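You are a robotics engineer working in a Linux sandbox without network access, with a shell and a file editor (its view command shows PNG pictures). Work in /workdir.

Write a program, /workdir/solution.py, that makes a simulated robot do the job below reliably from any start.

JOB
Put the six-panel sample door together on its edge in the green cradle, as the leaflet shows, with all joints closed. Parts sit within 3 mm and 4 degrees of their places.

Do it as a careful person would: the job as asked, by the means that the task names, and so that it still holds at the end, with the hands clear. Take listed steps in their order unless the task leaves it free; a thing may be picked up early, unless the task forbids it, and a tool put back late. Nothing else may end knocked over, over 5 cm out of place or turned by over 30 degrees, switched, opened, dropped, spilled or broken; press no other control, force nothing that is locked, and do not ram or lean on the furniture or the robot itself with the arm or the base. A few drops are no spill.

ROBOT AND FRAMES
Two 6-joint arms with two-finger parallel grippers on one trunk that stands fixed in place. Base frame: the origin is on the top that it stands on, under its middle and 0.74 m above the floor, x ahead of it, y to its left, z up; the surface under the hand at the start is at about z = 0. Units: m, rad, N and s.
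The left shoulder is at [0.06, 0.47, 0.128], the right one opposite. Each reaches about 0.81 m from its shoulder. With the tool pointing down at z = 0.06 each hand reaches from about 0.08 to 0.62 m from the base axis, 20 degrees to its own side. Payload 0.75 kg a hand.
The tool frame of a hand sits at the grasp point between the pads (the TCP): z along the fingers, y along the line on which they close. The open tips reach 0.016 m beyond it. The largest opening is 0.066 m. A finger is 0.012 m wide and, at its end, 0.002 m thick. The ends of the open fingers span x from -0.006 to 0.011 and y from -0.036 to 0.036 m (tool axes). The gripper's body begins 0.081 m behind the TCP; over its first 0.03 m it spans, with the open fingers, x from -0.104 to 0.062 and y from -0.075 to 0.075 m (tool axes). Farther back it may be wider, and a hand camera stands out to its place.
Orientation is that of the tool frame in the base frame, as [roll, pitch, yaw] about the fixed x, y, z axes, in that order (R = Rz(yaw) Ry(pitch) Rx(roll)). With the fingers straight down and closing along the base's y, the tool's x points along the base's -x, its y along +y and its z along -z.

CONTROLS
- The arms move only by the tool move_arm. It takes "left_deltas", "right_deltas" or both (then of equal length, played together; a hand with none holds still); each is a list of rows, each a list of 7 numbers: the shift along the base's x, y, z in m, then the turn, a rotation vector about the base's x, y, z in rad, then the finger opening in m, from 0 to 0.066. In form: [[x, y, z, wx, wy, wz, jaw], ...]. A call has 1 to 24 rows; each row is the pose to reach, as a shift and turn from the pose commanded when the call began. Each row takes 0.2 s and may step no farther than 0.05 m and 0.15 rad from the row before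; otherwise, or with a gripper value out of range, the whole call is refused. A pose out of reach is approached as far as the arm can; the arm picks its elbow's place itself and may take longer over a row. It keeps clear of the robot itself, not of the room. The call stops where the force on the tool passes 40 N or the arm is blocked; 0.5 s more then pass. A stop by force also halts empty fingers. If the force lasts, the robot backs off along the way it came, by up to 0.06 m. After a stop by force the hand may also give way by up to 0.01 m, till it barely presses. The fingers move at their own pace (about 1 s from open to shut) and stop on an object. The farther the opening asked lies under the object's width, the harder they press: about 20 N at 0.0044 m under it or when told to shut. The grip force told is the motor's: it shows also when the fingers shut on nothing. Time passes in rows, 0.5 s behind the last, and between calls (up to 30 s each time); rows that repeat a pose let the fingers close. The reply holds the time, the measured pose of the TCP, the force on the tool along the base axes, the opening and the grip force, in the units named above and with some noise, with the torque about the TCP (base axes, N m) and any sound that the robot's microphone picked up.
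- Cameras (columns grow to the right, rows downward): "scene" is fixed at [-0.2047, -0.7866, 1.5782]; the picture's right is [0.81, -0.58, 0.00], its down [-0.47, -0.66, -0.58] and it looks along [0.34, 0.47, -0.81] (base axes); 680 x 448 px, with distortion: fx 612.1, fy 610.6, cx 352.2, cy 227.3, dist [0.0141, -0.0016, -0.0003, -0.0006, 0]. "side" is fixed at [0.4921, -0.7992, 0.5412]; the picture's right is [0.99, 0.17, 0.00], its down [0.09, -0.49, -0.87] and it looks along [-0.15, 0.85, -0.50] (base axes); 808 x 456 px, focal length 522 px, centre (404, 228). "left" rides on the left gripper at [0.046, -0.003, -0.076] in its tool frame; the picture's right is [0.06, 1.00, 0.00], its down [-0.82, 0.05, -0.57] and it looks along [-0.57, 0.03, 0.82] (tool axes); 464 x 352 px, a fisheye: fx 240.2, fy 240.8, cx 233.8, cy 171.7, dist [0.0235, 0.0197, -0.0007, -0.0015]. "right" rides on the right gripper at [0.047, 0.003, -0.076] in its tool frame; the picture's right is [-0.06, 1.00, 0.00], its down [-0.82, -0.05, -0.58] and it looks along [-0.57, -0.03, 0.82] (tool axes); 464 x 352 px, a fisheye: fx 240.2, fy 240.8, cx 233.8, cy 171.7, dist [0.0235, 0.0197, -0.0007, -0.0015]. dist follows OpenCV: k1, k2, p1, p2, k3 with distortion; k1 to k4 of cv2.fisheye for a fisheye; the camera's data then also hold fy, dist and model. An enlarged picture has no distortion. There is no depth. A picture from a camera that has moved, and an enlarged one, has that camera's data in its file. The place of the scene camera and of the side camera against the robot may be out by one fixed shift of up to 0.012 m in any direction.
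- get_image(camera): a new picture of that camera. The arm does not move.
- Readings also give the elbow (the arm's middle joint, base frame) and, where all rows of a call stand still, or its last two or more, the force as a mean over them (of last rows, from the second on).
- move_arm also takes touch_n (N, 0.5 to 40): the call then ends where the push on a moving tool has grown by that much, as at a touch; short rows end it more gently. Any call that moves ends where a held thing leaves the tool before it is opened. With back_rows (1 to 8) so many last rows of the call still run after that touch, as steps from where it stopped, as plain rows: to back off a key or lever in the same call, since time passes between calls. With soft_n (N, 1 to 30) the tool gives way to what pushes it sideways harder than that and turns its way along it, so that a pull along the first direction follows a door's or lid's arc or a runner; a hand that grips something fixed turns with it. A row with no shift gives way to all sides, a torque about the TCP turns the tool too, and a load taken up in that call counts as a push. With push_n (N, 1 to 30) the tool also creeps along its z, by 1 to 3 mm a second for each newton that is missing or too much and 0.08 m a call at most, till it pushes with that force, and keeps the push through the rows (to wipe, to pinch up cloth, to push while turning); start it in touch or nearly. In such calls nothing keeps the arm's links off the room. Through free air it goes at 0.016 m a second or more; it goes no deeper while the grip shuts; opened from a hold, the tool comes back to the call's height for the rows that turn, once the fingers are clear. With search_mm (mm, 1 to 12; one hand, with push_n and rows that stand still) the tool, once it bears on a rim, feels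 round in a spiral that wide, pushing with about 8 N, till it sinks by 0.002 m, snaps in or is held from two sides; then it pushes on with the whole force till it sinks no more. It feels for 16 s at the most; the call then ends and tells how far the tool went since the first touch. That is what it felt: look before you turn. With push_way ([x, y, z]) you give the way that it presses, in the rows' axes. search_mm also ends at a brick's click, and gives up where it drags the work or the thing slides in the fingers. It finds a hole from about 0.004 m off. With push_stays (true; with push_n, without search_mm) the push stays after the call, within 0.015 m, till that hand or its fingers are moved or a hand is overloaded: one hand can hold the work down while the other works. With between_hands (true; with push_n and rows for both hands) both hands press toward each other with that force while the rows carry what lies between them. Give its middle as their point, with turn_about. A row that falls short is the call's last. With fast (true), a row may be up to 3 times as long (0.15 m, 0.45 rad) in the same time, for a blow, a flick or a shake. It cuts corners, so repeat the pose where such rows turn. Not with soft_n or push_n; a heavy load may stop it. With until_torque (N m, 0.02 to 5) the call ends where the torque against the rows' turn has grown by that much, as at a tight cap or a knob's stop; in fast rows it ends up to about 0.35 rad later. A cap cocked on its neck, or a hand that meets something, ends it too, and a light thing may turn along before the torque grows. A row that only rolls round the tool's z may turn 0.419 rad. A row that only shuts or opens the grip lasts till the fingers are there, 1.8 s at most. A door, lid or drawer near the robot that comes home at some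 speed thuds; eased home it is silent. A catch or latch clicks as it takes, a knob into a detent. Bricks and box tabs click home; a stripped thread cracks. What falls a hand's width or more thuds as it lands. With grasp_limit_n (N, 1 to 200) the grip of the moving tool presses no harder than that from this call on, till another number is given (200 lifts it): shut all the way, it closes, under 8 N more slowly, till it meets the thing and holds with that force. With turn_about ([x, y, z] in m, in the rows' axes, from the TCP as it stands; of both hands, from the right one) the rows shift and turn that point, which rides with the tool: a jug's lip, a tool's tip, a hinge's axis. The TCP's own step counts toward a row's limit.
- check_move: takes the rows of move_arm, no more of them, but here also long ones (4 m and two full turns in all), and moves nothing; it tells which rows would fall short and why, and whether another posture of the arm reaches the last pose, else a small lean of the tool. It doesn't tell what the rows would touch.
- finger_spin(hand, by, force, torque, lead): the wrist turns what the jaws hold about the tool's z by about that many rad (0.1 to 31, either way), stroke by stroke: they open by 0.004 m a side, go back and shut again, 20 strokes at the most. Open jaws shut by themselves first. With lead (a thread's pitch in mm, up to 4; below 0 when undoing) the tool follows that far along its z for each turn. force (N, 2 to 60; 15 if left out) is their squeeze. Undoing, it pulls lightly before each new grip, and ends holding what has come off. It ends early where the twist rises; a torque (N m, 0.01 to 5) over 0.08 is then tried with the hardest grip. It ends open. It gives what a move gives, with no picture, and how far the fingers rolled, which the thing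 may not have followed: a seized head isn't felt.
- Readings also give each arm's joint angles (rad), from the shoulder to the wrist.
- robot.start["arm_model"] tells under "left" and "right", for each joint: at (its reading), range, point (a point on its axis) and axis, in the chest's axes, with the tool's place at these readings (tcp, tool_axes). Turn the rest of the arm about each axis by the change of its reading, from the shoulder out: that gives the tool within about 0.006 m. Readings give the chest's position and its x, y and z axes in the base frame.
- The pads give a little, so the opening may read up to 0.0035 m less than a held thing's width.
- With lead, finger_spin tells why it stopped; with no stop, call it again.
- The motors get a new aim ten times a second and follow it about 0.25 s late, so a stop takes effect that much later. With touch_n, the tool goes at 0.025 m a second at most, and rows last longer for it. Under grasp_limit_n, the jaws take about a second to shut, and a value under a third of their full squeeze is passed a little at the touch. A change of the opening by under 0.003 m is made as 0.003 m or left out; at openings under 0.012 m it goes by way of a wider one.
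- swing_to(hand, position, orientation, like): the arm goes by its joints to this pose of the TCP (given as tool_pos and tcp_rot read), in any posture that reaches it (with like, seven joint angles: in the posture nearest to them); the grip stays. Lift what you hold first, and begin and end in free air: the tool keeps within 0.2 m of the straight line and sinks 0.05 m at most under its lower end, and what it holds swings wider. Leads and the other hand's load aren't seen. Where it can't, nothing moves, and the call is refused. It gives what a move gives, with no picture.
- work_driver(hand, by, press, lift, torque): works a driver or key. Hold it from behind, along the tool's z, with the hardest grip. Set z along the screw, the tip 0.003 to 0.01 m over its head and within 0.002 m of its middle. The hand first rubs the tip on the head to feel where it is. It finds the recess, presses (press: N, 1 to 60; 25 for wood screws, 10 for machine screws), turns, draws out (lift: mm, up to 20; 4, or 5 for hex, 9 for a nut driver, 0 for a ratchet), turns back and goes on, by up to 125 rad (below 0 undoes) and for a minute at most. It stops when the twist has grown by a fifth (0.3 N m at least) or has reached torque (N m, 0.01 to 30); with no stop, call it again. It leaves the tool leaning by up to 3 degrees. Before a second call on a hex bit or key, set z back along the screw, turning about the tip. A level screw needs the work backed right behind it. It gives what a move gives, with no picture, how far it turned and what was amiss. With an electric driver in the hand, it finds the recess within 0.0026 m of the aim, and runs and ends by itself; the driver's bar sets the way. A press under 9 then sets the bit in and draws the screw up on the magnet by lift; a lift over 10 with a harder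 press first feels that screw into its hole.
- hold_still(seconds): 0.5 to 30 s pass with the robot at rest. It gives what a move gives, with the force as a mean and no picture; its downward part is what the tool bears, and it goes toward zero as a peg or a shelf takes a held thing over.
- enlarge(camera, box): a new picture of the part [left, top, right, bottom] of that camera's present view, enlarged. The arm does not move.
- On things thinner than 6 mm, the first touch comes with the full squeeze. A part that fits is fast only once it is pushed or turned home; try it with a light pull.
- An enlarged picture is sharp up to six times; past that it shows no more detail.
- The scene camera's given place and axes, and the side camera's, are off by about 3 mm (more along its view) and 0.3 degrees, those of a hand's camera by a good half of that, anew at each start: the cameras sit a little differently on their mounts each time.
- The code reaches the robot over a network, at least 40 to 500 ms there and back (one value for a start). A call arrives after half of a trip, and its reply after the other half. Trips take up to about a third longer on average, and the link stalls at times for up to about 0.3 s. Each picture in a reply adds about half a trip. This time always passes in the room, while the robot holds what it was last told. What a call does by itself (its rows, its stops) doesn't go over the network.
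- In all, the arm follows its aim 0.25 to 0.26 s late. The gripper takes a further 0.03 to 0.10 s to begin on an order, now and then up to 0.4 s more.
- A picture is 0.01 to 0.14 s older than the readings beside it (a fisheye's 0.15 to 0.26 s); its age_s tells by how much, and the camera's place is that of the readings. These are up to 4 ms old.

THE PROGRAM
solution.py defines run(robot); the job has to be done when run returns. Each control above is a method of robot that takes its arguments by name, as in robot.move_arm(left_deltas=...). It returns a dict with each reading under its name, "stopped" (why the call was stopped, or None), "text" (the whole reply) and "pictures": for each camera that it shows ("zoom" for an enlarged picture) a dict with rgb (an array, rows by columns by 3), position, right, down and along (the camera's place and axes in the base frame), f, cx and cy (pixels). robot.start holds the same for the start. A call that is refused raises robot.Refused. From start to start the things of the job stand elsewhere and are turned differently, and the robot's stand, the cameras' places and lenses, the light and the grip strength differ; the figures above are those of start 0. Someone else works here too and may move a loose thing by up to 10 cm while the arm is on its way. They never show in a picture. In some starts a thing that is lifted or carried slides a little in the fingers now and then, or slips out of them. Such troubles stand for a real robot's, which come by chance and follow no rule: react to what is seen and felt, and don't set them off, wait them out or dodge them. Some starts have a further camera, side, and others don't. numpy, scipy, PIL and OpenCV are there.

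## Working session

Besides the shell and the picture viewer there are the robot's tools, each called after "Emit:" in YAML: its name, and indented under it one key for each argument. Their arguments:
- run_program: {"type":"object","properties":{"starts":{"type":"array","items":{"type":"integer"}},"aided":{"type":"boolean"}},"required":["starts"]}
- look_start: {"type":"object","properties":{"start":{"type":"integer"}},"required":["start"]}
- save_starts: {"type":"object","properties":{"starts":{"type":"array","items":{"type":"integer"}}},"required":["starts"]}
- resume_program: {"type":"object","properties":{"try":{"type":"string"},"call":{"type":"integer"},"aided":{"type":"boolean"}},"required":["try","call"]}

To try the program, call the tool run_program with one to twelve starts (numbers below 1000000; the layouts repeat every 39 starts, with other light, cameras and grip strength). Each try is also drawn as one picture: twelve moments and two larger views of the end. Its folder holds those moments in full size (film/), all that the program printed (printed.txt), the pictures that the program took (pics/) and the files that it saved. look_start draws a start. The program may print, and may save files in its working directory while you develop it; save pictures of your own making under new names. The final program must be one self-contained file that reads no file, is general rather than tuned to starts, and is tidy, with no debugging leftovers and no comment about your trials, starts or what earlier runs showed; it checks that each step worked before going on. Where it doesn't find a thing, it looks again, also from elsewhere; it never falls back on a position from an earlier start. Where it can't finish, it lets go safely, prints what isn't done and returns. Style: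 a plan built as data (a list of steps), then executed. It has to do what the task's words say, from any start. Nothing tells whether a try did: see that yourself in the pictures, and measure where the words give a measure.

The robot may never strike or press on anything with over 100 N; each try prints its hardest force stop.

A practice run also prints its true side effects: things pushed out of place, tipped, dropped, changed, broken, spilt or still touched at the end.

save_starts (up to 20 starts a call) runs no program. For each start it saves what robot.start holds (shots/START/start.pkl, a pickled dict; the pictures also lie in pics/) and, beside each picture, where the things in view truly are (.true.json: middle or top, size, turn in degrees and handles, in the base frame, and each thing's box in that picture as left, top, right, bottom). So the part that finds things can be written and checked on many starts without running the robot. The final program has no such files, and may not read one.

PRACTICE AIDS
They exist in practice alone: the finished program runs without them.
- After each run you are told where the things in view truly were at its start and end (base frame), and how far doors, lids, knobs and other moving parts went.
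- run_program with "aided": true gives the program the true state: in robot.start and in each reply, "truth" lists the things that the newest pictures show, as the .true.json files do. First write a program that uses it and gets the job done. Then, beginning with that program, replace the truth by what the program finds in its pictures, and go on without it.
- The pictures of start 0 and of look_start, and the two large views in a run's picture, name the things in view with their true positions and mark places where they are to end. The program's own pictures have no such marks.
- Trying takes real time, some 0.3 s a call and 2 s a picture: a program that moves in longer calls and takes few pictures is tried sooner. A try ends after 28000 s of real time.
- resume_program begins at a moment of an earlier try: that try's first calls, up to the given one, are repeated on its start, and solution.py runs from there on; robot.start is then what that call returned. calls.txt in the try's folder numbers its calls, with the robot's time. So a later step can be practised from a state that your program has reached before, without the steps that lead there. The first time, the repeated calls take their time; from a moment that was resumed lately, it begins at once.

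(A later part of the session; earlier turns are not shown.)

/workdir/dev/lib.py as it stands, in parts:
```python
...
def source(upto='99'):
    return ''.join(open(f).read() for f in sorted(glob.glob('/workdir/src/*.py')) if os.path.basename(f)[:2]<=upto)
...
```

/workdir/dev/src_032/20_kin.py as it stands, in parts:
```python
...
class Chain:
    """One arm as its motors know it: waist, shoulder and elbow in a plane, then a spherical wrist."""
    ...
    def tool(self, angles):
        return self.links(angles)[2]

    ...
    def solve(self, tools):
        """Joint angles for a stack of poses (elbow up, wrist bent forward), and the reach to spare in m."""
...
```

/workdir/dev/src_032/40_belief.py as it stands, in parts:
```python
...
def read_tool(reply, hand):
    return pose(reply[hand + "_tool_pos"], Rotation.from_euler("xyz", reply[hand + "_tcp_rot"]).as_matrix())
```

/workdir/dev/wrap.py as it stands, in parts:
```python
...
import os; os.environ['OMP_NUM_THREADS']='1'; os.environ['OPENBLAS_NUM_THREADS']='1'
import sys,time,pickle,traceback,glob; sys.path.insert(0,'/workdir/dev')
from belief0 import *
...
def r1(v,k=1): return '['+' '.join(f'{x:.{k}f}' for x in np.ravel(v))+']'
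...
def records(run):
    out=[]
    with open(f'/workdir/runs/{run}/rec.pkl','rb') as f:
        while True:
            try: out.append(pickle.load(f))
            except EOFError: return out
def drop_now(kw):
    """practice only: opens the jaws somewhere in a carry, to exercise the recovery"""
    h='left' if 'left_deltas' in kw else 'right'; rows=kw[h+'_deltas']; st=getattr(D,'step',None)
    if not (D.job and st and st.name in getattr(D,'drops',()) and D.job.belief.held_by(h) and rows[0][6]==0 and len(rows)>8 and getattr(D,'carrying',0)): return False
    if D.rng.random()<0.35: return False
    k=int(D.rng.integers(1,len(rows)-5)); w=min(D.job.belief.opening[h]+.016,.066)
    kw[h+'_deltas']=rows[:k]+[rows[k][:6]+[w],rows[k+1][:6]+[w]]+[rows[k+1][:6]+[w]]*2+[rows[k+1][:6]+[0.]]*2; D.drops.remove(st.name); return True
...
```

Emit:
run_program:
  starts: [41,80,74,79,88,52,53,54,55,56]

```text
start 41: the program ran to its end; ended at 1619 s after 924 calls; force stops 0; side effects: none; picture: runs/033_start41/film.png
truly, at the start (base frame, m): door stile middle [0.196, 0.016, 0.01], turned -81.0 degrees; door stile middle [0.303, 0.025, 0.01], turned -91.0 degrees; end rail middle [0.271, 0.274, 0.01], turned -95.0 degrees; middle rail middle [0.365, 0.448, 0.01], turned -101.0 degrees; middle rail middle [0.235, 0.374, 0.01], turned -95.0 degrees; end rail middle [0.337, 0.532, 0.01], turned -84.0 degrees; long muntin middle [0.459, 0.04, 0.012], turned -92.0 degrees; short muntin middle [0.455, 0.369, 0.012], turned -160.0 degrees; long muntin middle [0.469, 0.272, 0.012], turned 1.0 degrees; large door panel middle [0.253, -0.283, 0.042], turned -84.0 degrees; small door panel middle [0.157, -0.292, 0.042], turned -84.0 degrees; large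 door panel middle [0.205, -0.287, 0.042], turned -84.0 degrees; large door panel middle [0.464, -0.305, 0.042], turned -113.0 degrees; small door panel middle [0.508, -0.324, 0.042], turned -113.0 degrees; large door panel middle [0.419, -0.287, 0.042], turned -113.0 degrees; panel rest middle [0.205, -0.287, 0.01], turned -84.0 degrees
truly, at the end (base frame, m): door stile middle [0.403, 0.021, 0.186], turned -90.0 degrees; door stile middle [0.403, 0.021, 0.028], turned -90.0 degrees; end rail middle [0.403, 0.203, 0.107], turned -90.0 degrees; middle rail middle [0.403, 0.065, 0.107], turned -90.0 degrees; middle rail middle [0.403, -0.023, 0.107], turned -90.0 degrees; end rail middle [0.403, -0.161, 0.107], turned 90.0 degrees; long muntin middle [0.403, 0.133, 0.107], turned -90.0 degrees; short muntin middle [0.403, 0.021, 0.107], turned -90.0 degrees; long muntin middle [0.403, -0.091, 0.107], turned -90.0 degrees; large door panel middle [0.403, -0.091, 0.144], turned 90.0 degrees; small door panel middle [0.403, 0.022, 0.144], turned 90.0 degrees; large door panel middle [0.403, 0.133, 0.069], turned -90.0 degrees; large door panel middle [0.403, -0.091, 0.069], turned -90.0 degrees; small door panel middle [0.403, 0.021, 0.069], turned -90.0 degrees; large door panel middle [0.403, 0.134, 0.144], turned -90.0 degrees; panel rest middle [0.466, -0.306, 0.01], turned -113.0 degrees
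doubtful []
calls 924 real 1934 cpu 147

start 80: the program ran to its end; ended at 1717 s after 887 calls; force stops 0; side effects: none; picture: runs/033_start80/film.png
truly, at the start (base frame, m): door stile middle [0.196, 0.016, 0.01], turned -81.0 degrees; door stile middle [0.303, 0.025, 0.01], turned -91.0 degrees; end rail middle [0.271, 0.274, 0.01], turned -95.0 degrees; middle rail middle [0.365, 0.448, 0.01], turned -101.0 degrees; middle rail middle [0.235, 0.374, 0.01], turned -95.0 degrees; end rail middle [0.337, 0.532, 0.01], turned -84.0 degrees; long muntin middle [0.459, 0.04, 0.012], turned -92.0 degrees; short muntin middle [0.455, 0.369, 0.012], turned -160.0 degrees; long muntin middle [0.469, 0.272, 0.012], turned 1.0 degrees; large door panel middle [0.253, -0.283, 0.042], turned -84.0 degrees; small door panel middle [0.157, -0.292, 0.042], turned -84.0 degrees; large door panel middle [0.205, -0.287, 0.042], turned -84.0 degrees; large door panel middle [0.464, -0.305, 0.042], turned -113.0 degrees; small door panel middle [0.508, -0.324, 0.042], turned -113.0 degrees; large door panel middle [0.419, -0.287, 0.042], turned -113.0 degrees; panel rest middle [0.205, -0.287, 0.01], turned -84.0 degrees
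truly, at the end (base frame, m): door stile middle [0.403, 0.02, 0.186], turned -90.0 degrees; door stile middle [0.403, 0.02, 0.028], turned -90.0 degrees; end rail middle [0.403, 0.202, 0.107], turned -90.0 degrees; middle rail middle [0.403, 0.064, 0.107], turned -90.0 degrees; middle rail middle [0.403, -0.024, 0.107], turned -90.0 degrees; end rail middle [0.404, -0.162, 0.107], turned 90.0 degrees; long muntin middle [0.403, -0.092, 0.107], turned -90.0 degrees; short muntin middle [0.403, 0.02, 0.107], turned 90.0 degrees; long muntin middle [0.403, 0.132, 0.107], turned -90.0 degrees; large door panel middle [0.404, -0.092, 0.144], turned 90.0 degrees; small door panel middle [0.403, 0.02, 0.144], turned 90.0 degrees; large door panel middle [0.403, -0.092, 0.069], turned -90.0 degrees; large door panel middle [0.403, 0.132, 0.144], turned -90.0 degrees; small door panel middle [0.403, 0.021, 0.069], turned -90.0 degrees; large door panel middle [0.403, 0.132, 0.069], turned 90.0 degrees; panel rest middle [0.463, -0.305, 0.01], turned -113.0 degrees
doubtful []
calls 887 real 1908 cpu 151

start 74: the program ran to its end; ended at 1884 s after 967 calls; force stops 0; side effects: none; picture: runs/033_start74/film.png
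truly, at the start (base frame, m): door stile middle [0.259, 0.032, 0.01], turned -89.0 degrees; door stile middle [0.318, 0.007, 0.01], turned -89.0 degrees; end rail middle [0.336, 0.28, 0.01], turned -82.0 degrees; middle rail middle [0.293, 0.405, 0.01], turned -86.0 degrees; middle rail middle [0.274, 0.346, 0.01], turned -88.0 degrees; end rail middle [0.325, 0.479, 0.01], turned -97.0 degrees; long muntin middle [0.336, 0.553, 0.012], turned 7.0 degrees; short muntin middle [0.533, 0.466, 0.012], turned -112.0 degrees; long muntin middle [0.492, 0.05, 0.012], turned -91.0 degrees; large door panel middle [0.32, -0.341, 0.042], turned -104.0 degrees; small door panel middle [0.226, -0.318, 0.042], turned -104.0 degrees; large door panel middle [0.273, -0.329, 0.042], turned -104.0 degrees; large door panel middle [0.505, -0.32, 0.042], turned -69.0 degrees; small door panel middle [0.55, -0.303, 0.042], turned -69.0 degrees; large door panel middle [0.46, -0.337, 0.042], turned -69.0 degrees; panel rest middle [0.273, -0.329, 0.01], turned -104.0 degrees
truly, at the end (base frame, m): door stile middle [0.403, 0.019, 0.186], turned -90.0 degrees; door stile middle [0.403, 0.019, 0.028], turned -90.0 degrees; end rail middle [0.403, 0.201, 0.107], turned -90.0 degrees; middle rail middle [0.403, 0.064, 0.107], turned -90.0 degrees; middle rail middle [0.403, -0.024, 0.107], turned -90.0 degrees; end rail middle [0.404, -0.163, 0.107], turned 90.0 degrees; long muntin middle [0.403, -0.093, 0.107], turned -90.0 degrees; short muntin middle [0.403, 0.019, 0.107], turned 90.0 degrees; long muntin middle [0.403, 0.132, 0.107], turned 90.0 degrees; large door panel middle [0.403, -0.093, 0.069], turned -90.0 degrees; small door panel middle [0.403, 0.02, 0.144], turned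 90.0 degrees; large door panel middle [0.403, 0.132, 0.144], turned -90.0 degrees; large door panel middle [0.404, -0.092, 0.144], turned 90.0 degrees; small door panel middle [0.403, 0.019, 0.069], turned 90.0 degrees; large door panel middle [0.403, 0.131, 0.069], turned -90.0 degrees; panel rest middle [0.273, -0.329, 0.01], turned -104.0 degrees
doubtful []
calls 967 real 2074 cpu 171

start 79: the program ran to its end; ended at 1533 s after 852 calls; force stops 0; side effects: none; picture: runs/033_start79/film.png
truly, at the start (base frame, m): door stile middle [0.206, 0.039, 0.01], turned -99.0 degrees; door stile middle [0.335, -0.007, 0.01], turned -90.0 degrees; end rail middle [0.336, 0.283, 0.01], turned -88.0 degrees; middle rail middle [0.386, 0.431, 0.01], turned -91.0 degrees; middle rail middle [0.361, 0.354, 0.01], turned -78.0 degrees; end rail middle [0.28, 0.491, 0.01], turned -88.0 degrees; long muntin middle [0.526, 0.503, 0.012], turned -55.0 degrees; short muntin middle [0.542, 0.376, 0.012], turned -74.0 degrees; long muntin middle [0.476, 0.147, 0.012], turned 119.0 degrees; large door panel middle [0.324, -0.312, 0.042], turned -83.0 degrees; small door panel middle [0.228, -0.323, 0.042], turned -83.0 degrees; large door panel middle [0.276, -0.317, 0.042], turned -83.0 degrees; large door panel middle [0.548, -0.289, 0.042], turned -94.0 degrees; small door panel middle [0.596, -0.292, 0.042], turned -94.0 degrees; large door panel middle [0.5, -0.286, 0.042], turned -94.0 degrees; panel rest middle [0.276, -0.317, 0.01], turned -83.0 degrees
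truly, at the end (base frame, m): door stile middle [0.403, 0.02, 0.186], turned -90.0 degrees; door stile middle [0.403, 0.02, 0.028], turned -90.0 degrees; end rail middle [0.403, 0.202, 0.107], turned -90.0 degrees; middle rail middle [0.403, 0.064, 0.107], turned -90.0 degrees; middle rail middle [0.403, -0.024, 0.107], turned -90.0 degrees; end rail middle [0.403, -0.162, 0.107], turned 90.0 degrees; long muntin middle [0.403, -0.091, 0.107], turned 90.0 degrees; short muntin middle [0.403, 0.021, 0.107], turned -90.0 degrees; long muntin middle [0.403, 0.133, 0.107], turned -90.0 degrees; large door panel middle [0.403, 0.132, 0.069], turned -90.0 degrees; small door panel middle [0.403, 0.02, 0.069], turned -90.0 degrees; large door panel middle [0.403, -0.092, 0.069], turned -90.0 degrees; large door panel middle [0.403, -0.091, 0.144], turned -90.0 degrees; small door panel middle [0.403, 0.021, 0.144], turned -90.0 degrees; large door panel middle [0.403, 0.133, 0.144], turned -90.0 degrees; panel rest middle [0.275, -0.318, 0.01], turned -83.0 degrees
doubtful []
calls 852 real 1839 cpu 115

start 88: the program ran to its end; ended at 1625 s after 911 calls; force stops 0; side effects: none; picture: runs/033_start88/film.png
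truly, at the start (base frame, m): door stile middle [0.162, -0.037, 0.01], turned -100.0 degrees; door stile middle [0.261, -0.032, 0.01], turned -94.0 degrees; end rail middle [0.201, 0.232, 0.01], turned -96.0 degrees; middle rail middle [0.352, 0.371, 0.01], turned -85.0 degrees; middle rail middle [0.245, 0.306, 0.01], turned -90.0 degrees; end rail middle [0.242, 0.465, 0.01], turned -65.0 degrees; long muntin middle [0.418, 0.197, 0.012], turned 101.0 degrees; short muntin middle [0.449, 0.038, 0.012], turned 129.0 degrees; long muntin middle [0.496, 0.338, 0.012], turned 114.0 degrees; large door panel middle [0.296, -0.396, 0.042], turned -94.0 degrees; small door panel middle [0.2, -0.39, 0.042], turned -94.0 degrees; large door panel middle [0.248, -0.393, 0.042], turned -94.0 degrees; large door panel middle [0.419, -0.38, 0.042], turned -99.0 degrees; small door panel middle [0.467, -0.387, 0.042], turned -99.0 degrees; large door panel middle [0.372, -0.373, 0.042], turned -99.0 degrees; panel rest middle [0.419, -0.38, 0.01], turned -99.0 degrees
truly, at the end (base frame, m): door stile middle [0.353, -0.03, 0.186], turned -90.0 degrees; door stile middle [0.353, -0.03, 0.028], turned -90.0 degrees; end rail middle [0.354, -0.212, 0.107], turned 90.0 degrees; middle rail middle [0.353, 0.014, 0.107], turned -90.0 degrees; middle rail middle [0.353, -0.074, 0.107], turned -90.0 degrees; end rail middle [0.353, 0.152, 0.107], turned -90.0 degrees; long muntin middle [0.353, -0.141, 0.107], turned -90.0 degrees; short muntin middle [0.353, -0.03, 0.107], turned 90.0 degrees; long muntin middle [0.353, 0.082, 0.107], turned 90.0 degrees; large door panel middle [0.354, -0.142, 0.144], turned -90.0 degrees; small door panel middle [0.353, -0.029, 0.144],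 turned 90.0 degrees; large door panel middle [0.353, 0.083, 0.144], turned 90.0 degrees; large door panel middle [0.353, -0.142, 0.069], turned 90.0 degrees; small door panel middle [0.353, -0.03, 0.069], turned -90.0 degrees; large door panel middle [0.353, 0.082, 0.069], turned 90.0 degrees; panel rest middle [0.246, -0.393, 0.01], turned -93.0 degrees
doubtful []
calls 911 real 1877 cpu 158

start 52: the program ran to its end; ended at 1620 s after 831 calls; force stops 0; side effects: none; picture: runs/033_start52/film.png
truly, at the start (base frame, m): door stile middle [0.239, 0.024, 0.01], turned -93.0 degrees; door stile middle [0.318, 0.047, 0.01], turned -86.0 degrees; end rail middle [0.332, 0.288, 0.01], turned -85.0 degrees; middle rail middle [0.246, 0.427, 0.01], turned -93.0 degrees; middle rail middle [0.316, 0.364, 0.01], turned -84.0 degrees; end rail middle [0.273, 0.495, 0.01], turned -99.0 degrees; long muntin middle [0.641, 0.466, 0.012], turned 80.0 degrees; short muntin middle [0.585, 0.351, 0.012], turned -47.0 degrees; long muntin middle [0.48, 0.382, 0.012], turned 106.0 degrees; large door panel middle [0.3, -0.296, 0.042], turned -56.0 degrees; small door panel middle [0.22, -0.35, 0.042], turned -56.0 degrees; large door panel middle [0.26, -0.323, 0.042], turned -56.0 degrees; large door panel middle [0.58, -0.304, 0.042], turned -74.0 degrees; small door panel middle [0.627, -0.291, 0.042], turned -74.0 degrees; large door panel middle [0.534, -0.317, 0.042], turned -74.0 degrees; door leaflet middle [0.619, 0.033, 0.133], turned -83.0 degrees
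truly, at the end (base frame, m): door stile middle [0.403, 0.02, 0.186], turned -90.0 degrees; door stile middle [0.403, 0.02, 0.028], turned -90.0 degrees; end rail middle [0.403, 0.202, 0.107], turned -90.0 degrees; middle rail middle [0.403, -0.024, 0.107], turned -90.0 degrees; middle rail middle [0.403, 0.064, 0.107], turned -90.0 degrees; end rail middle [0.403, -0.162, 0.107], turned 90.0 degrees; long muntin middle [0.403, -0.092, 0.107], turned 90.0 degrees; short muntin middle [0.403, 0.02, 0.107], turned -90.0 degrees; long muntin middle [0.403, 0.132, 0.107], turned 90.0 degrees; large door panel middle [0.403, 0.132, 0.069], turned 90.0 degrees; small door panel middle [0.403, 0.02, 0.069], turned -90.0 degrees; large door panel middle [0.403, -0.092, 0.069], turned 90.0 degrees; large door panel middle [0.403, 0.131, 0.144], turned 90.0 degrees; small door panel middle [0.403, 0.019, 0.144], turned 90.0 degrees; large door panel middle [0.403, -0.093, 0.144], turned -90.0 degrees; panel rest middle [0.26, -0.323, 0.01], turned -56.0 degrees
doubtful []
calls 831 real 1880 cpu 137

start 53: the program ran to its end; ended at 1872 s after 989 calls; force stops 0; side effects: none; picture: runs/033_start53/film.png
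truly, at the start (base frame, m): door stile middle [0.216, 0.006, 0.01], turned -90.0 degrees; door stile middle [0.293, 0.025, 0.01], turned -97.0 degrees; end rail middle [0.298, 0.267, 0.01], turned -88.0 degrees; middle rail middle [0.3, 0.419, 0.01], turned -83.0 degrees; middle rail middle [0.256, 0.336, 0.01], turned -81.0 degrees; end rail middle [0.32, 0.48, 0.01], turned -90.0 degrees; long muntin middle [0.562, 0.359, 0.012], turned -52.0 degrees; short muntin middle [0.356, 0.562, 0.012], turned 37.0 degrees; long muntin middle [0.464, 0.266, 0.012], turned 173.0 degrees; large door panel middle [0.267, -0.314, 0.042], turned -109.0 degrees; small door panel middle [0.176, -0.283, 0.042], turned -109.0 degrees; large door panel middle [0.222, -0.299, 0.042], turned -109.0 degrees; large door panel middle [0.456, -0.336, 0.042], turned -57.0 degrees; small door panel middle [0.496, -0.31, 0.042], turned -57.0 degrees; large door panel middle [0.416, -0.362, 0.042], turned -57.0 degrees; panel rest middle [0.222, -0.299, 0.01], turned -109.0 degrees
truly, at the end (base frame, m): door stile middle [0.403, 0.02, 0.186], turned -90.0 degrees; door stile middle [0.403, 0.019, 0.028], turned -90.0 degrees; end rail middle [0.403, 0.201, 0.107], turned -90.0 degrees; middle rail middle [0.403, 0.063, 0.107], turned -90.0 degrees; middle rail middle [0.403, -0.025, 0.107], turned -90.0 degrees; end rail middle [0.403, -0.163, 0.107], turned 90.0 degrees; long muntin middle [0.403, -0.092, 0.107], turned 90.0 degrees; short muntin middle [0.403, 0.019, 0.107], turned -90.0 degrees; long muntin middle [0.403, 0.131, 0.107], turned -90.0 degrees; large door panel middle [0.403, 0.131, 0.144], turned 90.0 degrees; small door panel middle [0.403, 0.019, 0.069], turned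 90.0 degrees; large door panel middle [0.403, -0.093, 0.144], turned 90.0 degrees; large door panel middle [0.403, -0.093, 0.069], turned 90.0 degrees; small door panel middle [0.403, 0.019, 0.144], turned -90.0 degrees; large door panel middle [0.403, 0.132, 0.069], turned -90.0 degrees; panel rest middle [0.455, -0.336, 0.01], turned -57.0 degrees
doubtful []
calls 989 real 2089 cpu 179

start 54: the program ran to its end; ended at 1473 s after 792 calls; force stops 0; side effects: none; picture: runs/033_start54/film.png
truly, at the start (base frame, m): door stile middle [0.226, -0.002, 0.01], turned -87.0 degrees; door stile middle [0.304, 0.042, 0.01], turned -90.0 degrees; end rail middle [0.317, 0.284, 0.01], turned -94.0 degrees; middle rail middle [0.27, 0.409, 0.01], turned -90.0 degrees; middle rail middle [0.304, 0.352, 0.01], turned -94.0 degrees; end rail middle [0.283, 0.477, 0.01], turned -90.0 degrees; long muntin middle [0.338, 0.551, 0.012], turned 22.0 degrees; short muntin middle [0.477, 0.142, 0.012], turned -71.0 degrees; long muntin middle [0.567, 0.369, 0.012], turned -86.0 degrees; large door panel middle [0.301, -0.318, 0.042], turned -104.0 degrees; small door panel middle [0.208, -0.295, 0.042], turned -104.0 degrees; large door panel middle [0.255, -0.307, 0.042], turned -104.0 degrees; large door panel middle [0.49, -0.306, 0.042], turned -93.0 degrees; small door panel middle [0.538, -0.308, 0.042], turned -93.0 degrees; large door panel middle [0.442, -0.303, 0.042], turned -93.0 degrees; panel rest middle [0.255, -0.307, 0.01], turned -104.0 degrees
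truly, at the end (base frame, m): door stile middle [0.403, 0.021, 0.186], turned -90.0 degrees; door stile middle [0.403, 0.021, 0.028], turned -90.0 degrees; end rail middle [0.403, -0.161, 0.107], turned 90.0 degrees; middle rail middle [0.402, 0.065, 0.107], turned -90.0 degrees; middle rail middle [0.403, -0.023, 0.107], turned -90.0 degrees; end rail middle [0.403, 0.203, 0.107], turned -90.0 degrees; long muntin middle [0.403, -0.091, 0.107], turned 90.0 degrees; short muntin middle [0.403, 0.021, 0.107], turned -90.0 degrees; long muntin middle [0.403, 0.133, 0.107], turned -90.0 degrees; large door panel middle [0.403, -0.092, 0.069], turned -90.0 degrees; small door panel middle [0.402, 0.021, 0.144], turned 90.0 degrees; large door panel middle [0.403, -0.09, 0.144], turned 90.0 degrees; large door panel middle [0.402, 0.133, 0.144], turned -90.0 degrees; small door panel middle [0.403, 0.022, 0.069], turned -90.0 degrees; large door panel middle [0.403, 0.133, 0.069], turned 90.0 degrees; panel rest middle [0.254, -0.307, 0.01], turned -104.0 degrees
doubtful []
calls 792 real 1713 cpu 127

start 55: the program ran to its end; ended at 1764 s after 813 calls; force stops 0; side effects: none; picture: runs/033_start55/film.png
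truly, at the start (base frame, m): door stile middle [0.202, -0.05, 0.01], turned -100.0 degrees; door stile middle [0.319, -0.026, 0.01], turned -93.0 degrees; end rail middle [0.32, 0.225, 0.01], turned -78.0 degrees; middle rail middle [0.302, 0.387, 0.01], turned -77.0 degrees; middle rail middle [0.294, 0.309, 0.01], turned -84.0 degrees; end rail middle [0.315, 0.479, 0.01], turned -99.0 degrees; long muntin middle [0.566, 0.363, 0.012], turned -146.0 degrees; short muntin middle [0.547, 0.255, 0.012], turned 64.0 degrees; long muntin middle [0.457, 0.401, 0.012], turned 81.0 degrees; large door panel middle [0.324, -0.382, 0.042], turned -108.0 degrees; small door panel middle [0.233, -0.352, 0.042], turned -108.0 degrees; large door panel middle [0.278, -0.367, 0.042], turned -108.0 degrees; large door panel middle [0.502, -0.359, 0.042], turned -114.0 degrees; small door panel middle [0.546, -0.379, 0.042], turned -114.0 degrees; large door panel middle [0.458, -0.34, 0.042], turned -114.0 degrees; panel rest middle [0.278, -0.367, 0.01], turned -108.0 degrees
truly, at the end (base frame, m): door stile middle [0.403, -0.029, 0.186], turned -90.0 degrees; door stile middle [0.403, -0.029, 0.028], turned -90.0 degrees; end rail middle [0.403, 0.153, 0.107], turned -90.0 degrees; middle rail middle [0.403, -0.073, 0.107], turned -90.0 degrees; middle rail middle [0.403, 0.015, 0.107], turned -90.0 degrees; end rail middle [0.403, -0.211, 0.107], turned 90.0 degrees; long muntin middle [0.403, -0.141, 0.107], turned -90.0 degrees; short muntin middle [0.403, -0.029, 0.107], turned 90.0 degrees; long muntin middle [0.403, 0.083, 0.107], turned -90.0 degrees; large door panel middle [0.403, 0.083, 0.069], turned 90.0 degrees; small door panel middle [0.403, -0.029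, 0.144], turned 90.0 degrees; large door panel middle [0.403, -0.142, 0.069], turned 90.0 degrees; large door panel middle [0.403, 0.083, 0.144], turned -90.0 degrees; small door panel middle [0.404, -0.029, 0.069], turned -90.0 degrees; large door panel middle [0.403, -0.141, 0.144], turned -90.0 degrees; panel rest middle [0.278, -0.368, 0.01], turned -109.0 degrees
doubtful []
calls 813 real 1971 cpu 107

start 56: the program ran to its end; ended at 1234 s after 729 calls; force stops 0; side effects: none; picture: runs/033_start56/film.png
truly, at the start (base frame, m): door stile middle [0.202, 0.021, 0.01], turned -77.0 degrees; door stile middle [0.31, 0.033, 0.01], turned -87.0 degrees; end rail middle [0.267, 0.293, 0.01], turned -85.0 degrees; middle rail middle [0.399, 0.423, 0.01], turned -83.0 degrees; middle rail middle [0.35, 0.351, 0.01], turned -89.0 degrees; end rail middle [0.305, 0.501, 0.01], turned -78.0 degrees; long muntin middle [0.61, 0.357, 0.012], turned -84.0 degrees; short muntin middle [0.49, 0.522, 0.012], turned -51.0 degrees; long muntin middle [0.608, 0.504, 0.012], turned 154.0 degrees; large door panel middle [0.322, -0.345, 0.042], turned -112.0 degrees; small door panel middle [0.233, -0.309, 0.042], turned -112.0 degrees; large door panel middle [0.277, -0.327, 0.042], turned -112.0 degrees; large door panel middle [0.527, -0.321, 0.042], turned -102.0 degrees; small door panel middle [0.574, -0.332, 0.042], turned -102.0 degrees; large door panel middle [0.48, -0.311, 0.042], turned -102.0 degrees; door leaflet middle [0.64, 0.06, 0.133], turned -92.0 degrees
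truly, at the end (base frame, m): door stile middle [0.403, 0.021, 0.186], turned -90.0 degrees; door stile middle [0.403, 0.021, 0.028], turned -90.0 degrees; end rail middle [0.403, -0.161, 0.107], turned 91.0 degrees; middle rail middle [0.403, -0.023, 0.107], turned -90.0 degrees; middle rail middle [0.403, 0.065, 0.107], turned -90.0 degrees; end rail middle [0.403, 0.203, 0.107], turned -90.0 degrees; long muntin middle [0.403, -0.091, 0.107], turned 90.0 degrees; short muntin middle [0.403, 0.021, 0.107], turned 90.0 degrees; long muntin middle [0.403, 0.133, 0.107], turned 90.0 degrees; large door panel middle [0.403, 0.133, 0.144], turned -90.0 degrees; small door panel middle [0.403, 0.02, 0.069], turned 90.0 degrees; large door panel middle [0.403, -0.091, 0.144], turned 90.0 degrees; large door panel middle [0.403, -0.091, 0.069], turned -90.0 degrees; small door panel middle [0.403, 0.021, 0.144], turned -90.0 degrees; large door panel middle [0.403, 0.132, 0.069], turned 90.0 degrees; panel rest middle [0.277, -0.327, 0.01], turned -112.0 degrees
doubtful []
calls 729 real 1493 cpu 97
```

```bash
cd /workdir; python dev/top.py '033*'; python -c "import sys; sys.path.insert(0,'dev'); import lib; open('dev/single_033.py','w').write(lib.source())"
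```

```text
033_start41  |0@0 SPlH. |1@116 VRPlD<lost e end rail@158>RPl. |2@212 Pl.. |3@253 Pl. |4@288 Pl<DROP@300><lost e end rail@300>RPlH........<nogo@423>. |5@448 PrH.. |6@507 Pr.. |7@545 Pr.. |8@583 Pl.. |9@625 Pl.. |10@670 PlH.. |11@731 Pr.. |12@773 Pr.. |13@813 Pr.. |14@851 PlH. end@923
033_start52  |0@0 SPlH. |1@106 Pl. |2@147 Pl. |3@180 Pl. |4@215 PlH. |5@269 PrH.. |6@325 Pr..<right None ['heard: thud'] F [1.5 0.2 0.3]@360> |7@363 Pr.. |8@403 Pl.. |9@446 Pl.. |10@491 PlH.. |11@558 PrH.. |12@618 VRVRPrwH.. |13@723 Pr.. |14@763 PlH. end@830
033_start53  |0@0 SPlH. |1@113 <lost e middle rail@116>RPl. |2@172 Pl. |3@205 Pl. |4@239 PlH.. |5@304 Pr<DROP@319><lost e large panel@319>RPrH.. |6@394 Pr.. |7@435 Pr.. |8@477 Pl.. |9@519 Pl.. |10@564 PlH.. |11@624 Pr<right None ["right hand out of reach, approache@627><the right arm was stopped on i@627>Pr<right None ["right hand out of reach, approache@629><the right arm was stopped on i@629>RRPr<right None ["right hand out of reach, approache@657><the right arm was stopped on i@657>Pr<right None ["right hand out of reach, approache@659><the right arm was stopped on i@659>RRSPr<right None ["right hand out of reach, approache@721><the right arm was stopped on i@721>Pr<right None ["right hand out of reach, approache@723><the right arm was stopped on i@723>RRPr<right None ["right hand out of reach, approache@750><the right arm was stopped on i@750>Pr<right None ["right hand out of reach, approache@752><the right arm was stopped on i@752>RRPr<right None ["right hand out of reach, approache@779><the right arm was stopped on i@779>PrH.. |12@837 Pr.. |13@876 Pr.. |14@915 PlH.. end@988
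033_start54  |0@0 SPlH. |1@123 PlD<lost e end rail@150>RPl. |2@203 Pl. |3@236 Pl. |4@271 PlH. |5@324 PrH.. |6@383 Pr..<right None ['heard: thud'] F [0.9 1.0 0.6]@419> |7@422 Pr.. |8@460 Pl.. |9@502 Pl.. |10@546 PlH.. |11@607 Pr.. |12@645 Pr.. |13@684 Pr.. |14@724 PlH. end@791
033_start55  |0@0 SPlH. |1@109 Pl. |2@153 Pl. |3@187 Pl. |4@224 PlH. |5@278 PrH.. |6@337 Pr... |7@386 Pr.. |8@425 Pl<DROP@438><lost e long muntin@438>RPl.. |9@496 Pl.. |10@539 PlH.. |11@600 Pr.. |12@641 Pr.. |13@683 Pr.. |14@725 PlH.. end@812
033_start56  |0@0 SPlH. |1@108 Pl. |2@150 Pl. |3@184 Pl. |4@219 PlH. |5@268 PrH.. |6@325 Pr.. |7@362 Pr.. |8@404 Pl.. |9@448 Pl.. |10@494 PlH.. |11@554 Pr.. |12@593 Pr.. |13@631 Pr.. |14@671 PlH. end@728
033_start74  |0@0 SPlH. |1@106 PlDPl.. |2@176 Pl<lost e middle rail@180>RPl. |3@227 Pl. |4@263 PlH. |5@319 PrH.. |6@375 Pr.. |7@415 Pr.. |8@455 Pl.. |9@498 Pl.. |10@544 VRPlH.. |11@627 Pr<right None ["right hand out of reach, approache@636><right None ["right hand out of reach, approache@637><lost e large panel@640>RPr<right None ["right hand out of reach, approache@660><right None ["right hand out of reach, approache@662><right None ["right hand out of reach, approache@663><lost e large panel@666>RPr<right None ["right hand out of reach, approache@685><right None ["right hand out of reach, approache@687><right None ["right hand out of reach, approache@688><lost e large panel@691>RPr<right None ["right hand out of reach, approache@710><right None ["right hand out of reach, approache@712><right None ["right hand out of reach, approache@713><lost e large panel@716>RPr<right None ["right hand out of reach, approache@734><right None ["right hand out of reach, approache@736><right None ["right hand out of reach, approache@737><lost e large panel@740>RPr<right None ["right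 hand out of reach, approache@759><right None ["right hand out of reach, approache@763><lost e large panel@766>RPr<right None ["right hand out of reach, approache@784>.. |12@820 Pr.. |13@860 Pr.. |14@899 PlH. end@965
033_start79  |0@0 SPlH. |1@119 PlD<lost e middle rail@139>RPl. |2@195 Pl. |3@230 Pl. |4@264 PlH. |5@317 PrH.. |6@379 Pr.. |7@418 Pr.. |8@456 Pl... |9@507 Pl.. |10@553 PlH.. |11@616 Pr... |12@668 Pr.. |13@709 Pr.. |14@748 PlH.... end@850
033_start80  |0@0 SPlH. |1@113 VRPrDPl. |2@202 Pl. |3@240 Pl.. |4@290 Pl<DROP@303><lost e end rail@303>RPlH. |5@373 Pr<DROP@386><lost e large panel@386>RPrH.. |6@461 Pr.. |7@502 Pr.. |8@539 Pl.. |9@579 Pl<lost e short muntin@588>RPl.. |10@649 Pr.. |11@693 Pr.. |12@733 Pr.. |13@773 Pr<lost e large panel@787>R.. |14@818 PlH. end@886
033_start88  |0@0 SPlH. |1@117 PlDPl<lost e end rail@149>RPl. |2@200 Pl. |3@237 Pl. |4@274 PlH. |5@331 PrH<DROP@348><lost e large panel@348>RVRVRPrwHHH.. |6@504 Pr.. |7@544 Pr.. |8@582 Pl.. |9@626 Pl.. |10@672 PlH.. |11@734 Pr.. |12@774 Pr.. |13@816 Pr.. |14@853 PlH. end@910
```

```bash
cd /workdir; W=330 bash dev/lv.sh 033_start53 624 630; W=330 bash dev/lv.sh 033_start74 627 641; sed -n 1,172p src/50_arm.py | sed -n '60,172p'; cat src/20_kin.py | sed -n 1,84p
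```

```text
624 see l dT [.4 .1] off [1.4 0 -.5 .7 -.3 -.3]
624 -> True
624STEP 11 upper left panel
624find_groove large panel
624find_groove large panel
624pick large panel cost 6.5 right w14 at [-18 0 0] z[.87 00 -.50]
625 grasp right large panel
626 jaw r 66 -> 65.9 F .1
627 !! right None ["right hand out of reach, approached as far as the arm can: row 17 (row 17: the arm would meet the robot's body; short by 012 m and 0 rad)"] F [.2 -.1 .6]
627 TROUBLE in grasp the right arm was stopped on its way: out of reach
627 TROUBLE in pick the right arm was stopped on its way: out of reach
627CAUGHT upper left panel: the right arm was stopped on its way: out of reach
627find_groove large panel
627find_groove large panel
627pick large panel cost 5.7 right w14 at [-18 0 4] z[.87 00 -.50]
627 grasp right large panel
628 jaw r 66 -> 65.9 F .3
629 !! right None ["right hand out of reach, approached as far as the arm can: row 1 (row 1: the arm would meet the robot's body; short by 007 m and 017 rad)"] F [.9 -.8 1.1]
629 TROUBLE in grasp the right arm was stopped on its way: out of reach
629 TROUBLE in pick the right arm was stopped on its way: out of reach
629CAUGHT upper left panel: the right arm was stopped on its way: out of reach
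629start_afresh upper left panel
629 LOST large panel [261 -314 42]
629 relocate upper left panel large panel
630 jaw l 66 -> 65.9 F .1
627 see l dT [.2 .1] off [.3 .5 -.8 .6 -.2 0]
627 -> True
627STEP 11 upper left panel
627find_groove large panel
627find_groove large panel
627pick large panel cost 5.4 right w14 at [-18 0 4] z[.87 00 -.50]
628 grasp right large panel
629 jaw r 66 -> 66.0 F .1
631 see r dT [.8 .2] 
632 jaw r 26 -> 26.0 F .1
634 see r dT [.1 .2] 
636 !! right None ["right hand out of reach, approached as far as the arm can: row 1 (row 1: the arm would meet the robot's body; short by 003 m and 017 rad)"] F [-.6 -.7 1.8]
636 settle 2 inf [-1.4 -3.6 1.2 -.1 -.8 .2] -> [-.1 -2.0 .5 .2 -.3 -.4]
637 !! right None ["right hand out of reach, approached as far as the arm can: row 2 (row 2: the arm would meet the robot's body; short by 004 m and 0 rad)"] F [1.1 -1.3 .1]
637 push r lag [-6.3 -19.2 12.0 .1 0 .1] F [1.1 -1.3 .1] 
638 see r dT [.1 0] 
639 jaw r 26 -> 26.0 F 0
640 push r lag [-2.5 1.6 1.1 .2 .4 0] F [-.8 .3 0] 
640 TROUBLE in grasp the large panel is not where it was
640 TROUBLE in pick the large panel is not where it was
640CAUGHT upper left panel: the large panel is not where it was
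640LOST large panel [261 -331 42]
640relocate upper left panel large panel
641 jaw l 66 -> 66.0 F .1
    @property
    def load(self):
        held = self.belief.held_by(self.hand)
        return held.shape.weight if held else 0

    @property
    def angles(self):
        return self.belief.angles[self.hand]

    @property
    def tool(self):
        return self.belief.tool(self.hand)

    @property
    def opening(self):
        return self.belief.opening[self.hand]

    def guess_command(self):
        """At the start and after a stop the robot is told to stay where it is, which the readings show only roughly."""
        self.softness.doubt_command()
        return shifted(self.chain.tool(self.angles + self.softness.at(self.angles, self.load)[0]), -1.7 * MM * EZ)

    def call(self, control, **arguments):
        try:
            return control(**arguments)
        except self.robot.Refused as refusal:
            raise Trouble(f"the robot refused: {refusal}") from refusal

    def send(self, aims):
        """Plays rows of commanded tool poses. Tells why the robot stopped, if it did."""
        for first in range(0, len(aims), 24):
            rows = [[*map(float, gap(aim, self.command)), float(self.jaw)] for aim in aims[first:first + 24]]
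            reply = self.call(self.robot.move_arm, **{self.hand + "_deltas": rows})
            self.command = aims[first + len(rows) - 1]
            for hand in HANDS:
                self.belief.note_tool(hand, read_tool(reply, hand))
                self.belief.opening[hand] = reply[hand + "_gripper_width"]
            stopped = reply["stopped"] or ("out of reach" if "out of reach" in reply["text"] else "")
            if stopped:
                self.command = self.guess_command()
            self.check_loads(stopped)
            if stopped:
                return stopped
        return None

    def check_loads(self, stopped):
        for part in self.belief.things:
            if part.holder and (self.belief.opening[part.holder] < 3 * MM
                                or part.holder == self.hand and "held thing" in stopped):
                self.belief.hand_to(part, None)
                raise Lost(part)

    def follow(self, path, pace=1.0, free=True):
        """Drives the readings through these joint angles. In free air it learns from where they end."""
        path = np.vstack([self.angles, path])
        self.softness.travel(np.linalg.norm(path[-1] - path[0]))
        sag, play = self.softness.at(path, self.load)
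        way = np.sign(np.diff(path, axis=0)) * np.minimum(np.abs(path[1:] - path[0]) / 1e-3, 1)
        aims, relaxed = path + sag + np.vstack([way[:1], way]) * play, self.chain.solve(self.command)[0]
        if pace < 1:        # take up the play first, so that all joints start together
            rows = np.vstack([self.paced(np.array([relaxed, aims[0]]), 1), self.paced(aims, pace)])
        else:
            rows = self.paced(np.vstack([relaxed, aims[1:]]), pace)
        rows = np.vstack([rows, [aims[-1]] * 3, path[-1] + sag[-1]])    # at last the joints relax, or they would creep on
        stopped = self.send(self.chain.tool(rows))
        if free and not stopped:
            error = self.softness.learn(self.angles, self.load, aims[-1], way[-1])
            self.command = shifted(self.command, error[:3]) @ pose(axes=turn(error[3:]))
        return stopped

    def paced(self, aims, pace):
        """Rows along a path of joint angles, with a gentle start and end."""
        fine = np.vstack([np.linspace(a, b, 6)[1:] for a, b in zip(aims, aims[1:])] + [aims[-1:]])
        fine = np.vstack([aims[:1], fine])
        tools = self.chain.tool(fine)
        turns = Rotation.from_matrix(tools[1:, :3, :3] @ tools[:-1, :3, :3].transpose(0, 2, 1)).magnitude()
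        steps = np.max([np.linalg.norm(np.diff(tools[:, :3, 3], axis=0), axis=1) / 0.042, turns / 0.135,
                        np.abs(np.diff(fine, axis=0)).max(1) / 0.18], axis=0)
        along = np.r_[0, np.cumsum(steps / pace + 1e-9)]
        count = int(np.ceil(along[-1] + 0.6))
        speed = np.ones(count)
        speed[[0, -1]] = 0.7
        marks = np.cumsum(speed) / speed.sum() * along[-1]
        return np.array([np.interp(marks, along, column) for column in fine.T]).T

    def line(self, goal):
        """The readings along a straight line to a true pose of the tool."""
        start = self.tool
        way = gap(goal, start)
        count = 1 + int(max(np.linalg.norm(way[:3]) / 0.008, np.linalg.norm(way[3:]) / 0.05))
        return self.belief.solve(self.hand, np.array([moved(start, way * (i + 1) / count) for i in range(count)]))[0]

    def slide(self, goal, pace=0.4, free=True):
        return self.follow(self.line(goal), pace, free)

    def settle(self, goal, within, focus=np.eye(4), tries=3):
        """Brings a frame that rides with the tool to within these shifts and turns (base axes) of its goal."""
        for attempt in range(tries + 1):
            miss = gap(goal @ focus, self.tool @ focus) / within
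            size = np.linalg.norm(miss)
            if size < 1 or attempt == tries:
                return size
            twists = self.chain.twists(self.angles + self.belief.error(self.hand, Belief.OFFSETS))
            gain = adjoint(pose(-(self.tool @ focus)[:3, 3])) @ twists / within[:, None]
            reluctance = np.diag(self.softness.at(self.angles, self.load)[1] / 1e-4 / size)        # sticky joints are moved least
            step = np.linalg.solve(gain.T @ gain + reluctance ** 2, gain.T @ miss)
            if self.follow([self.angles + step]):
                return np.inf

    def set_jaw(self, opening):
        self.jaw = float(np.clip(opening, 0, WIDE))
        return self.send([self.command])



# ---------------------------------------------------------------- kinematics

JOINTS = [0, 1, 3, 4, 5, 6]          # the third of the seven readings is no joint
JOINT_AXES = np.array([EZ, EY, EY, EZ, EY, EZ])     # with the arm stretched upward


def joint_motions(axes, points, angles):
    """How each link has moved when the joints have turned by these angles (any leading axes)."""
    angles = np.asarray(angles)
    frame, frames = np.eye(4), []
    for i, (axis, point) in enumerate(zip(axes, points)):
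        k, angle = skew(axis), angles[..., i, None, None]
        step = np.broadcast_to(np.eye(4), angles.shape[:-1] + (4, 4)).copy()
        step[..., :3, :3] += np.sin(angle) * k + (1 - np.cos(angle)) * (k @ k)
        step[..., :3, 3] = point - step[..., :3, :3] @ point
        frame = frame @ step
        frames.append(frame)
    return frames


class Chain:
    """One arm as its motors know it: waist, shoulder and elbow in a plane, then a spherical wrist."""

    def __init__(self, start, hand):
        model = start["arm_model"][hand]
        axes, points, at, self.range = (np.array(model[key])[JOINTS] for key in ("axis", "point", "at", "range"))
        self.shoulder = points[1] + start["chest position"]
        upper = carry(joint_motions(unit(axes), points, -at)[1], points[2]) - points[1]
        self.upper, self.kink = np.hypot(upper[0], upper[2]), np.arctan2(upper[0], upper[2])
        self.fore, self.hand = np.linalg.norm([points[4] - points[2], model["tcp"] - points[4]], axis=1)
        elbow = self.shoulder + upper * [1, 0, 1]
        self.points = np.array([self.shoulder] * 2 + [elbow] + [elbow + self.fore * EZ] * 3)
        self.home = pose(self.points[-1] + self.hand * EZ)

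    def links(self, angles):
        """The poses of the upper arm, the forearm and the tool."""
        motions = joint_motions(JOINT_AXES, self.points, angles)
        return motions[1] @ pose(self.shoulder), motions[2] @ pose(self.shoulder), motions[5] @ self.home

    def tool(self, angles):
        return self.links(angles)[2]

    def twists(self, angles):
        """Columns: each joint's twist about the base origin."""
        motions = np.array(joint_motions(JOINT_AXES, self.points, angles))
        axes = (motions[:, :3, :3] @ JOINT_AXES[..., None])[..., 0]
        points = (motions[:, :3, :3] @ self.points[..., None])[..., 0] + motions[:, :3, 3]
        return np.vstack([np.cross(points, axes).T, axes.T])

    def torques(self, angles, load):
        """What the joints have to bear, from the weights (N) at the elbow, the wrist and the tool."""
        motions = joint_motions(JOINT_AXES, self.points, angles[..., None, :] + 1e-6 * np.eye(7, 6))
        weights = (1, self.points[2], 5.2), (2, self.points[4], 5.65), (5, self.home[:3, 3], 2.5 + load)
        energy = sum(weight * motions[link][..., 2, :] @ np.r_[point, 1] for link, point, weight in weights)
        return (energy[..., :6] - energy[..., 6:]) / 1e-6

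    def solve(self, tools):
        """Joint angles for a stack of poses (elbow up, wrist bent forward), and the reach to spare in m."""
        tools = np.asarray(tools)
        wrist = tools[..., :3, 3] - self.hand * tools[..., :3, 2] - self.shoulder
        waist = np.arctan2(wrist[..., 1], wrist[..., 0])
        length = np.linalg.norm(wrist, axis=-1)
        lean = np.arctan2(np.hypot(wrist[..., 0], wrist[..., 1]), wrist[..., 2])
        a, b = self.upper, self.fore
        shoulder = lean - np.arccos(np.clip((a * a + length ** 2 - b * b) / (2 * a * length), -1, 1)) - self.kink
        pitch = lean + np.arccos(np.clip((b * b + length ** 2 - a * a) / (2 * b * length), -1, 1))
        cw, sw, cp, sp = np.cos(waist), np.sin(waist), np.cos(pitch), np.sin(pitch)
        forearm = np.stack([np.stack([cw * cp, sw * cp, -sp], -1), np.stack([-sw, cw, 0 * cw], -1),
                            np.stack([cw * sp, sw * sp, cp], -1)], -2)
        rest = forearm @ tools[..., :3, :3]
        return np.stack([waist, shoulder, pitch - shoulder, np.arctan2(rest[..., 1, 2], rest[..., 0, 2]),
                         np.arccos(np.clip(rest[..., 2, 2], -1, 1)),
                         np.arctan2(rest[..., 2, 1], -rest[..., 2, 0])], -1), a + b - length

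    def strain(self, angles, spare, reserve=0.0):
        """The cost of postures: it grows toward the ends of joints and reach and toward a straight wrist."""
        room = np.minimum(angles - self.range[:, 0], self.range[:, 1] - angles).min(-1)
        bend, roll = angles[..., 4], angles[..., 5]
        housing = 0.104 * np.maximum(-np.cos(roll), 0) + 0.026 * np.abs(np.sin(roll))   # stands out toward the forearm
        slack = np.stack([room - 0.08, (spare - 0.010) * 8, bend - 0.25,
                          np.pi / 2 + np.arctan2(0.05, housing) - np.arcsin(0.035 / np.hypot(0.05, housing)) - bend])
        return np.where(slack.min(0) > reserve, np.exp(-np.maximum(slack, 0) / 0.2).sum(0), np.inf)
```

```bash
cd /workdir; cat > dev/t_self.py <<'E'
import sys; sys.path.insert(0,'/workdir/dev')
from wrap import *
import collections
out=[]
for d in sorted(glob.glob('/workdir/runs/0[23]*')):
    run=os.path.basename(d)
    if not os.path.exists(d+'/rec.pkl') or run<'022': continue
    try: R_=records(run)
    except Exception as e: continue
    st=[r for r in R_ if r[0]=='start']
    if not st: continue
    ch={h:Chain(st[0][1],h) for h in HANDS}
    for r in R_:
        if r[0]=='call' and r[2]=='move_arm':
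            h='left' if 'left_deltas' in r[3] else 'right'; o=r[4]; q=ch[h].solve(read_tool(o,h))[0]
            why=[l for l in o['text'].splitlines() if 'out of reach' in l]
            out.append((run,r[1],h,q,o[h+'_gripper_width'],why[0] if why else '',ch[h]))
pickle.dump([(a,b,c,d,e,f) for a,b,c,d,e,f,g in out],open('/tmp/self.pkl','wb')); pickle.dump(out[-1][-1],open('/tmp/chain.pkl','wb'))
print(len(out))
seen=set()
for run,n,h,q,w,why,c in out:
    if why and (run,n//40) not in seen:
        seen.add((run,n//40)); T=c.tool(q); print(run,n,h[0],r1(q,2),'tool-sh',r1((T[:3,3]-c.shoulder)*1e3,0),'z',r1(T[:3,2],2),why[why.index('(row'):][:75])
E
python dev/t_self.py
```

```text
23357
023_start4 519 l [-0.76 0.80 0.28 -0.20 2.13 0.72] tool-sh [345 -371 113] z [-0.17 -0.07 -0.98] (row 9: joint 5 at its end (1 is at the shoulder); short by 0.003 m and 0.0
033_start53 627 r [-0.58 -0.28 2.79 0.96 1.28 -2.45] tool-sh [166 79 -48] z [0.20 0.81 -0.56] (row 17: the arm would meet the robot's body; short by 0.012 m and 0.0 rad)
033_start53 657 r [-0.54 -0.27 2.79 0.98 1.27 -2.44] tool-sh [170 83 -49] z [0.20 0.81 -0.55] (row 12: the arm would meet the robot's body; short by 0.01 m and 0.0 rad)
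033_start53 721 r [-0.52 -0.35 2.80 0.96 1.24 -2.40] tool-sh [166 84 -48] z [0.20 0.78 -0.59] (row 16: the arm would meet the robot's body; short by 0.006 m and 0.0 rad)
033_start53 779 r [-0.43 -0.33 2.71 0.82 1.19 -2.49] tool-sh [172 70 -54] z [0.10 0.70 -0.71] (row 11: the arm would meet the robot's body; short by 0.007 m and 0.105 ra
033_start74 636 r [-0.43 -0.11 2.77 1.13 1.14 -2.60] tool-sh [190 93 -72] z [0.20 0.81 -0.55] (row 1: the arm would meet the robot's body; short by 0.003 m and 0.017 rad
033_start74 660 r [-0.45 -0.10 2.76 1.08 1.16 -2.59] tool-sh [189 88 -71] z [0.18 0.81 -0.56] (row 4: the arm would meet the robot's body; short by 0.006 m and 0.0 rad)
033_start74 685 r [-0.50 -0.09 2.76 1.07 1.18 -2.60] tool-sh [188 82 -71] z [0.20 0.82 -0.54] (row 3: the arm would meet the robot's body; short by 0.004 m and 0.0 rad)
033_start74 734 r [-0.52 -0.06 2.75 1.06 1.21 -2.62] tool-sh [187 80 -70] z [0.18 0.83 -0.52] (row 3: the arm would meet the robot's body; short by 0.005 m and 0.0 rad)
033_start74 763 r [-0.39 -0.11 2.76 1.12 1.11 -2.56] tool-sh [191 96 -75] z [0.18 0.80 -0.57] (row 2: the arm would meet the robot's body; short by 0.006 m and 0.0 rad)
```

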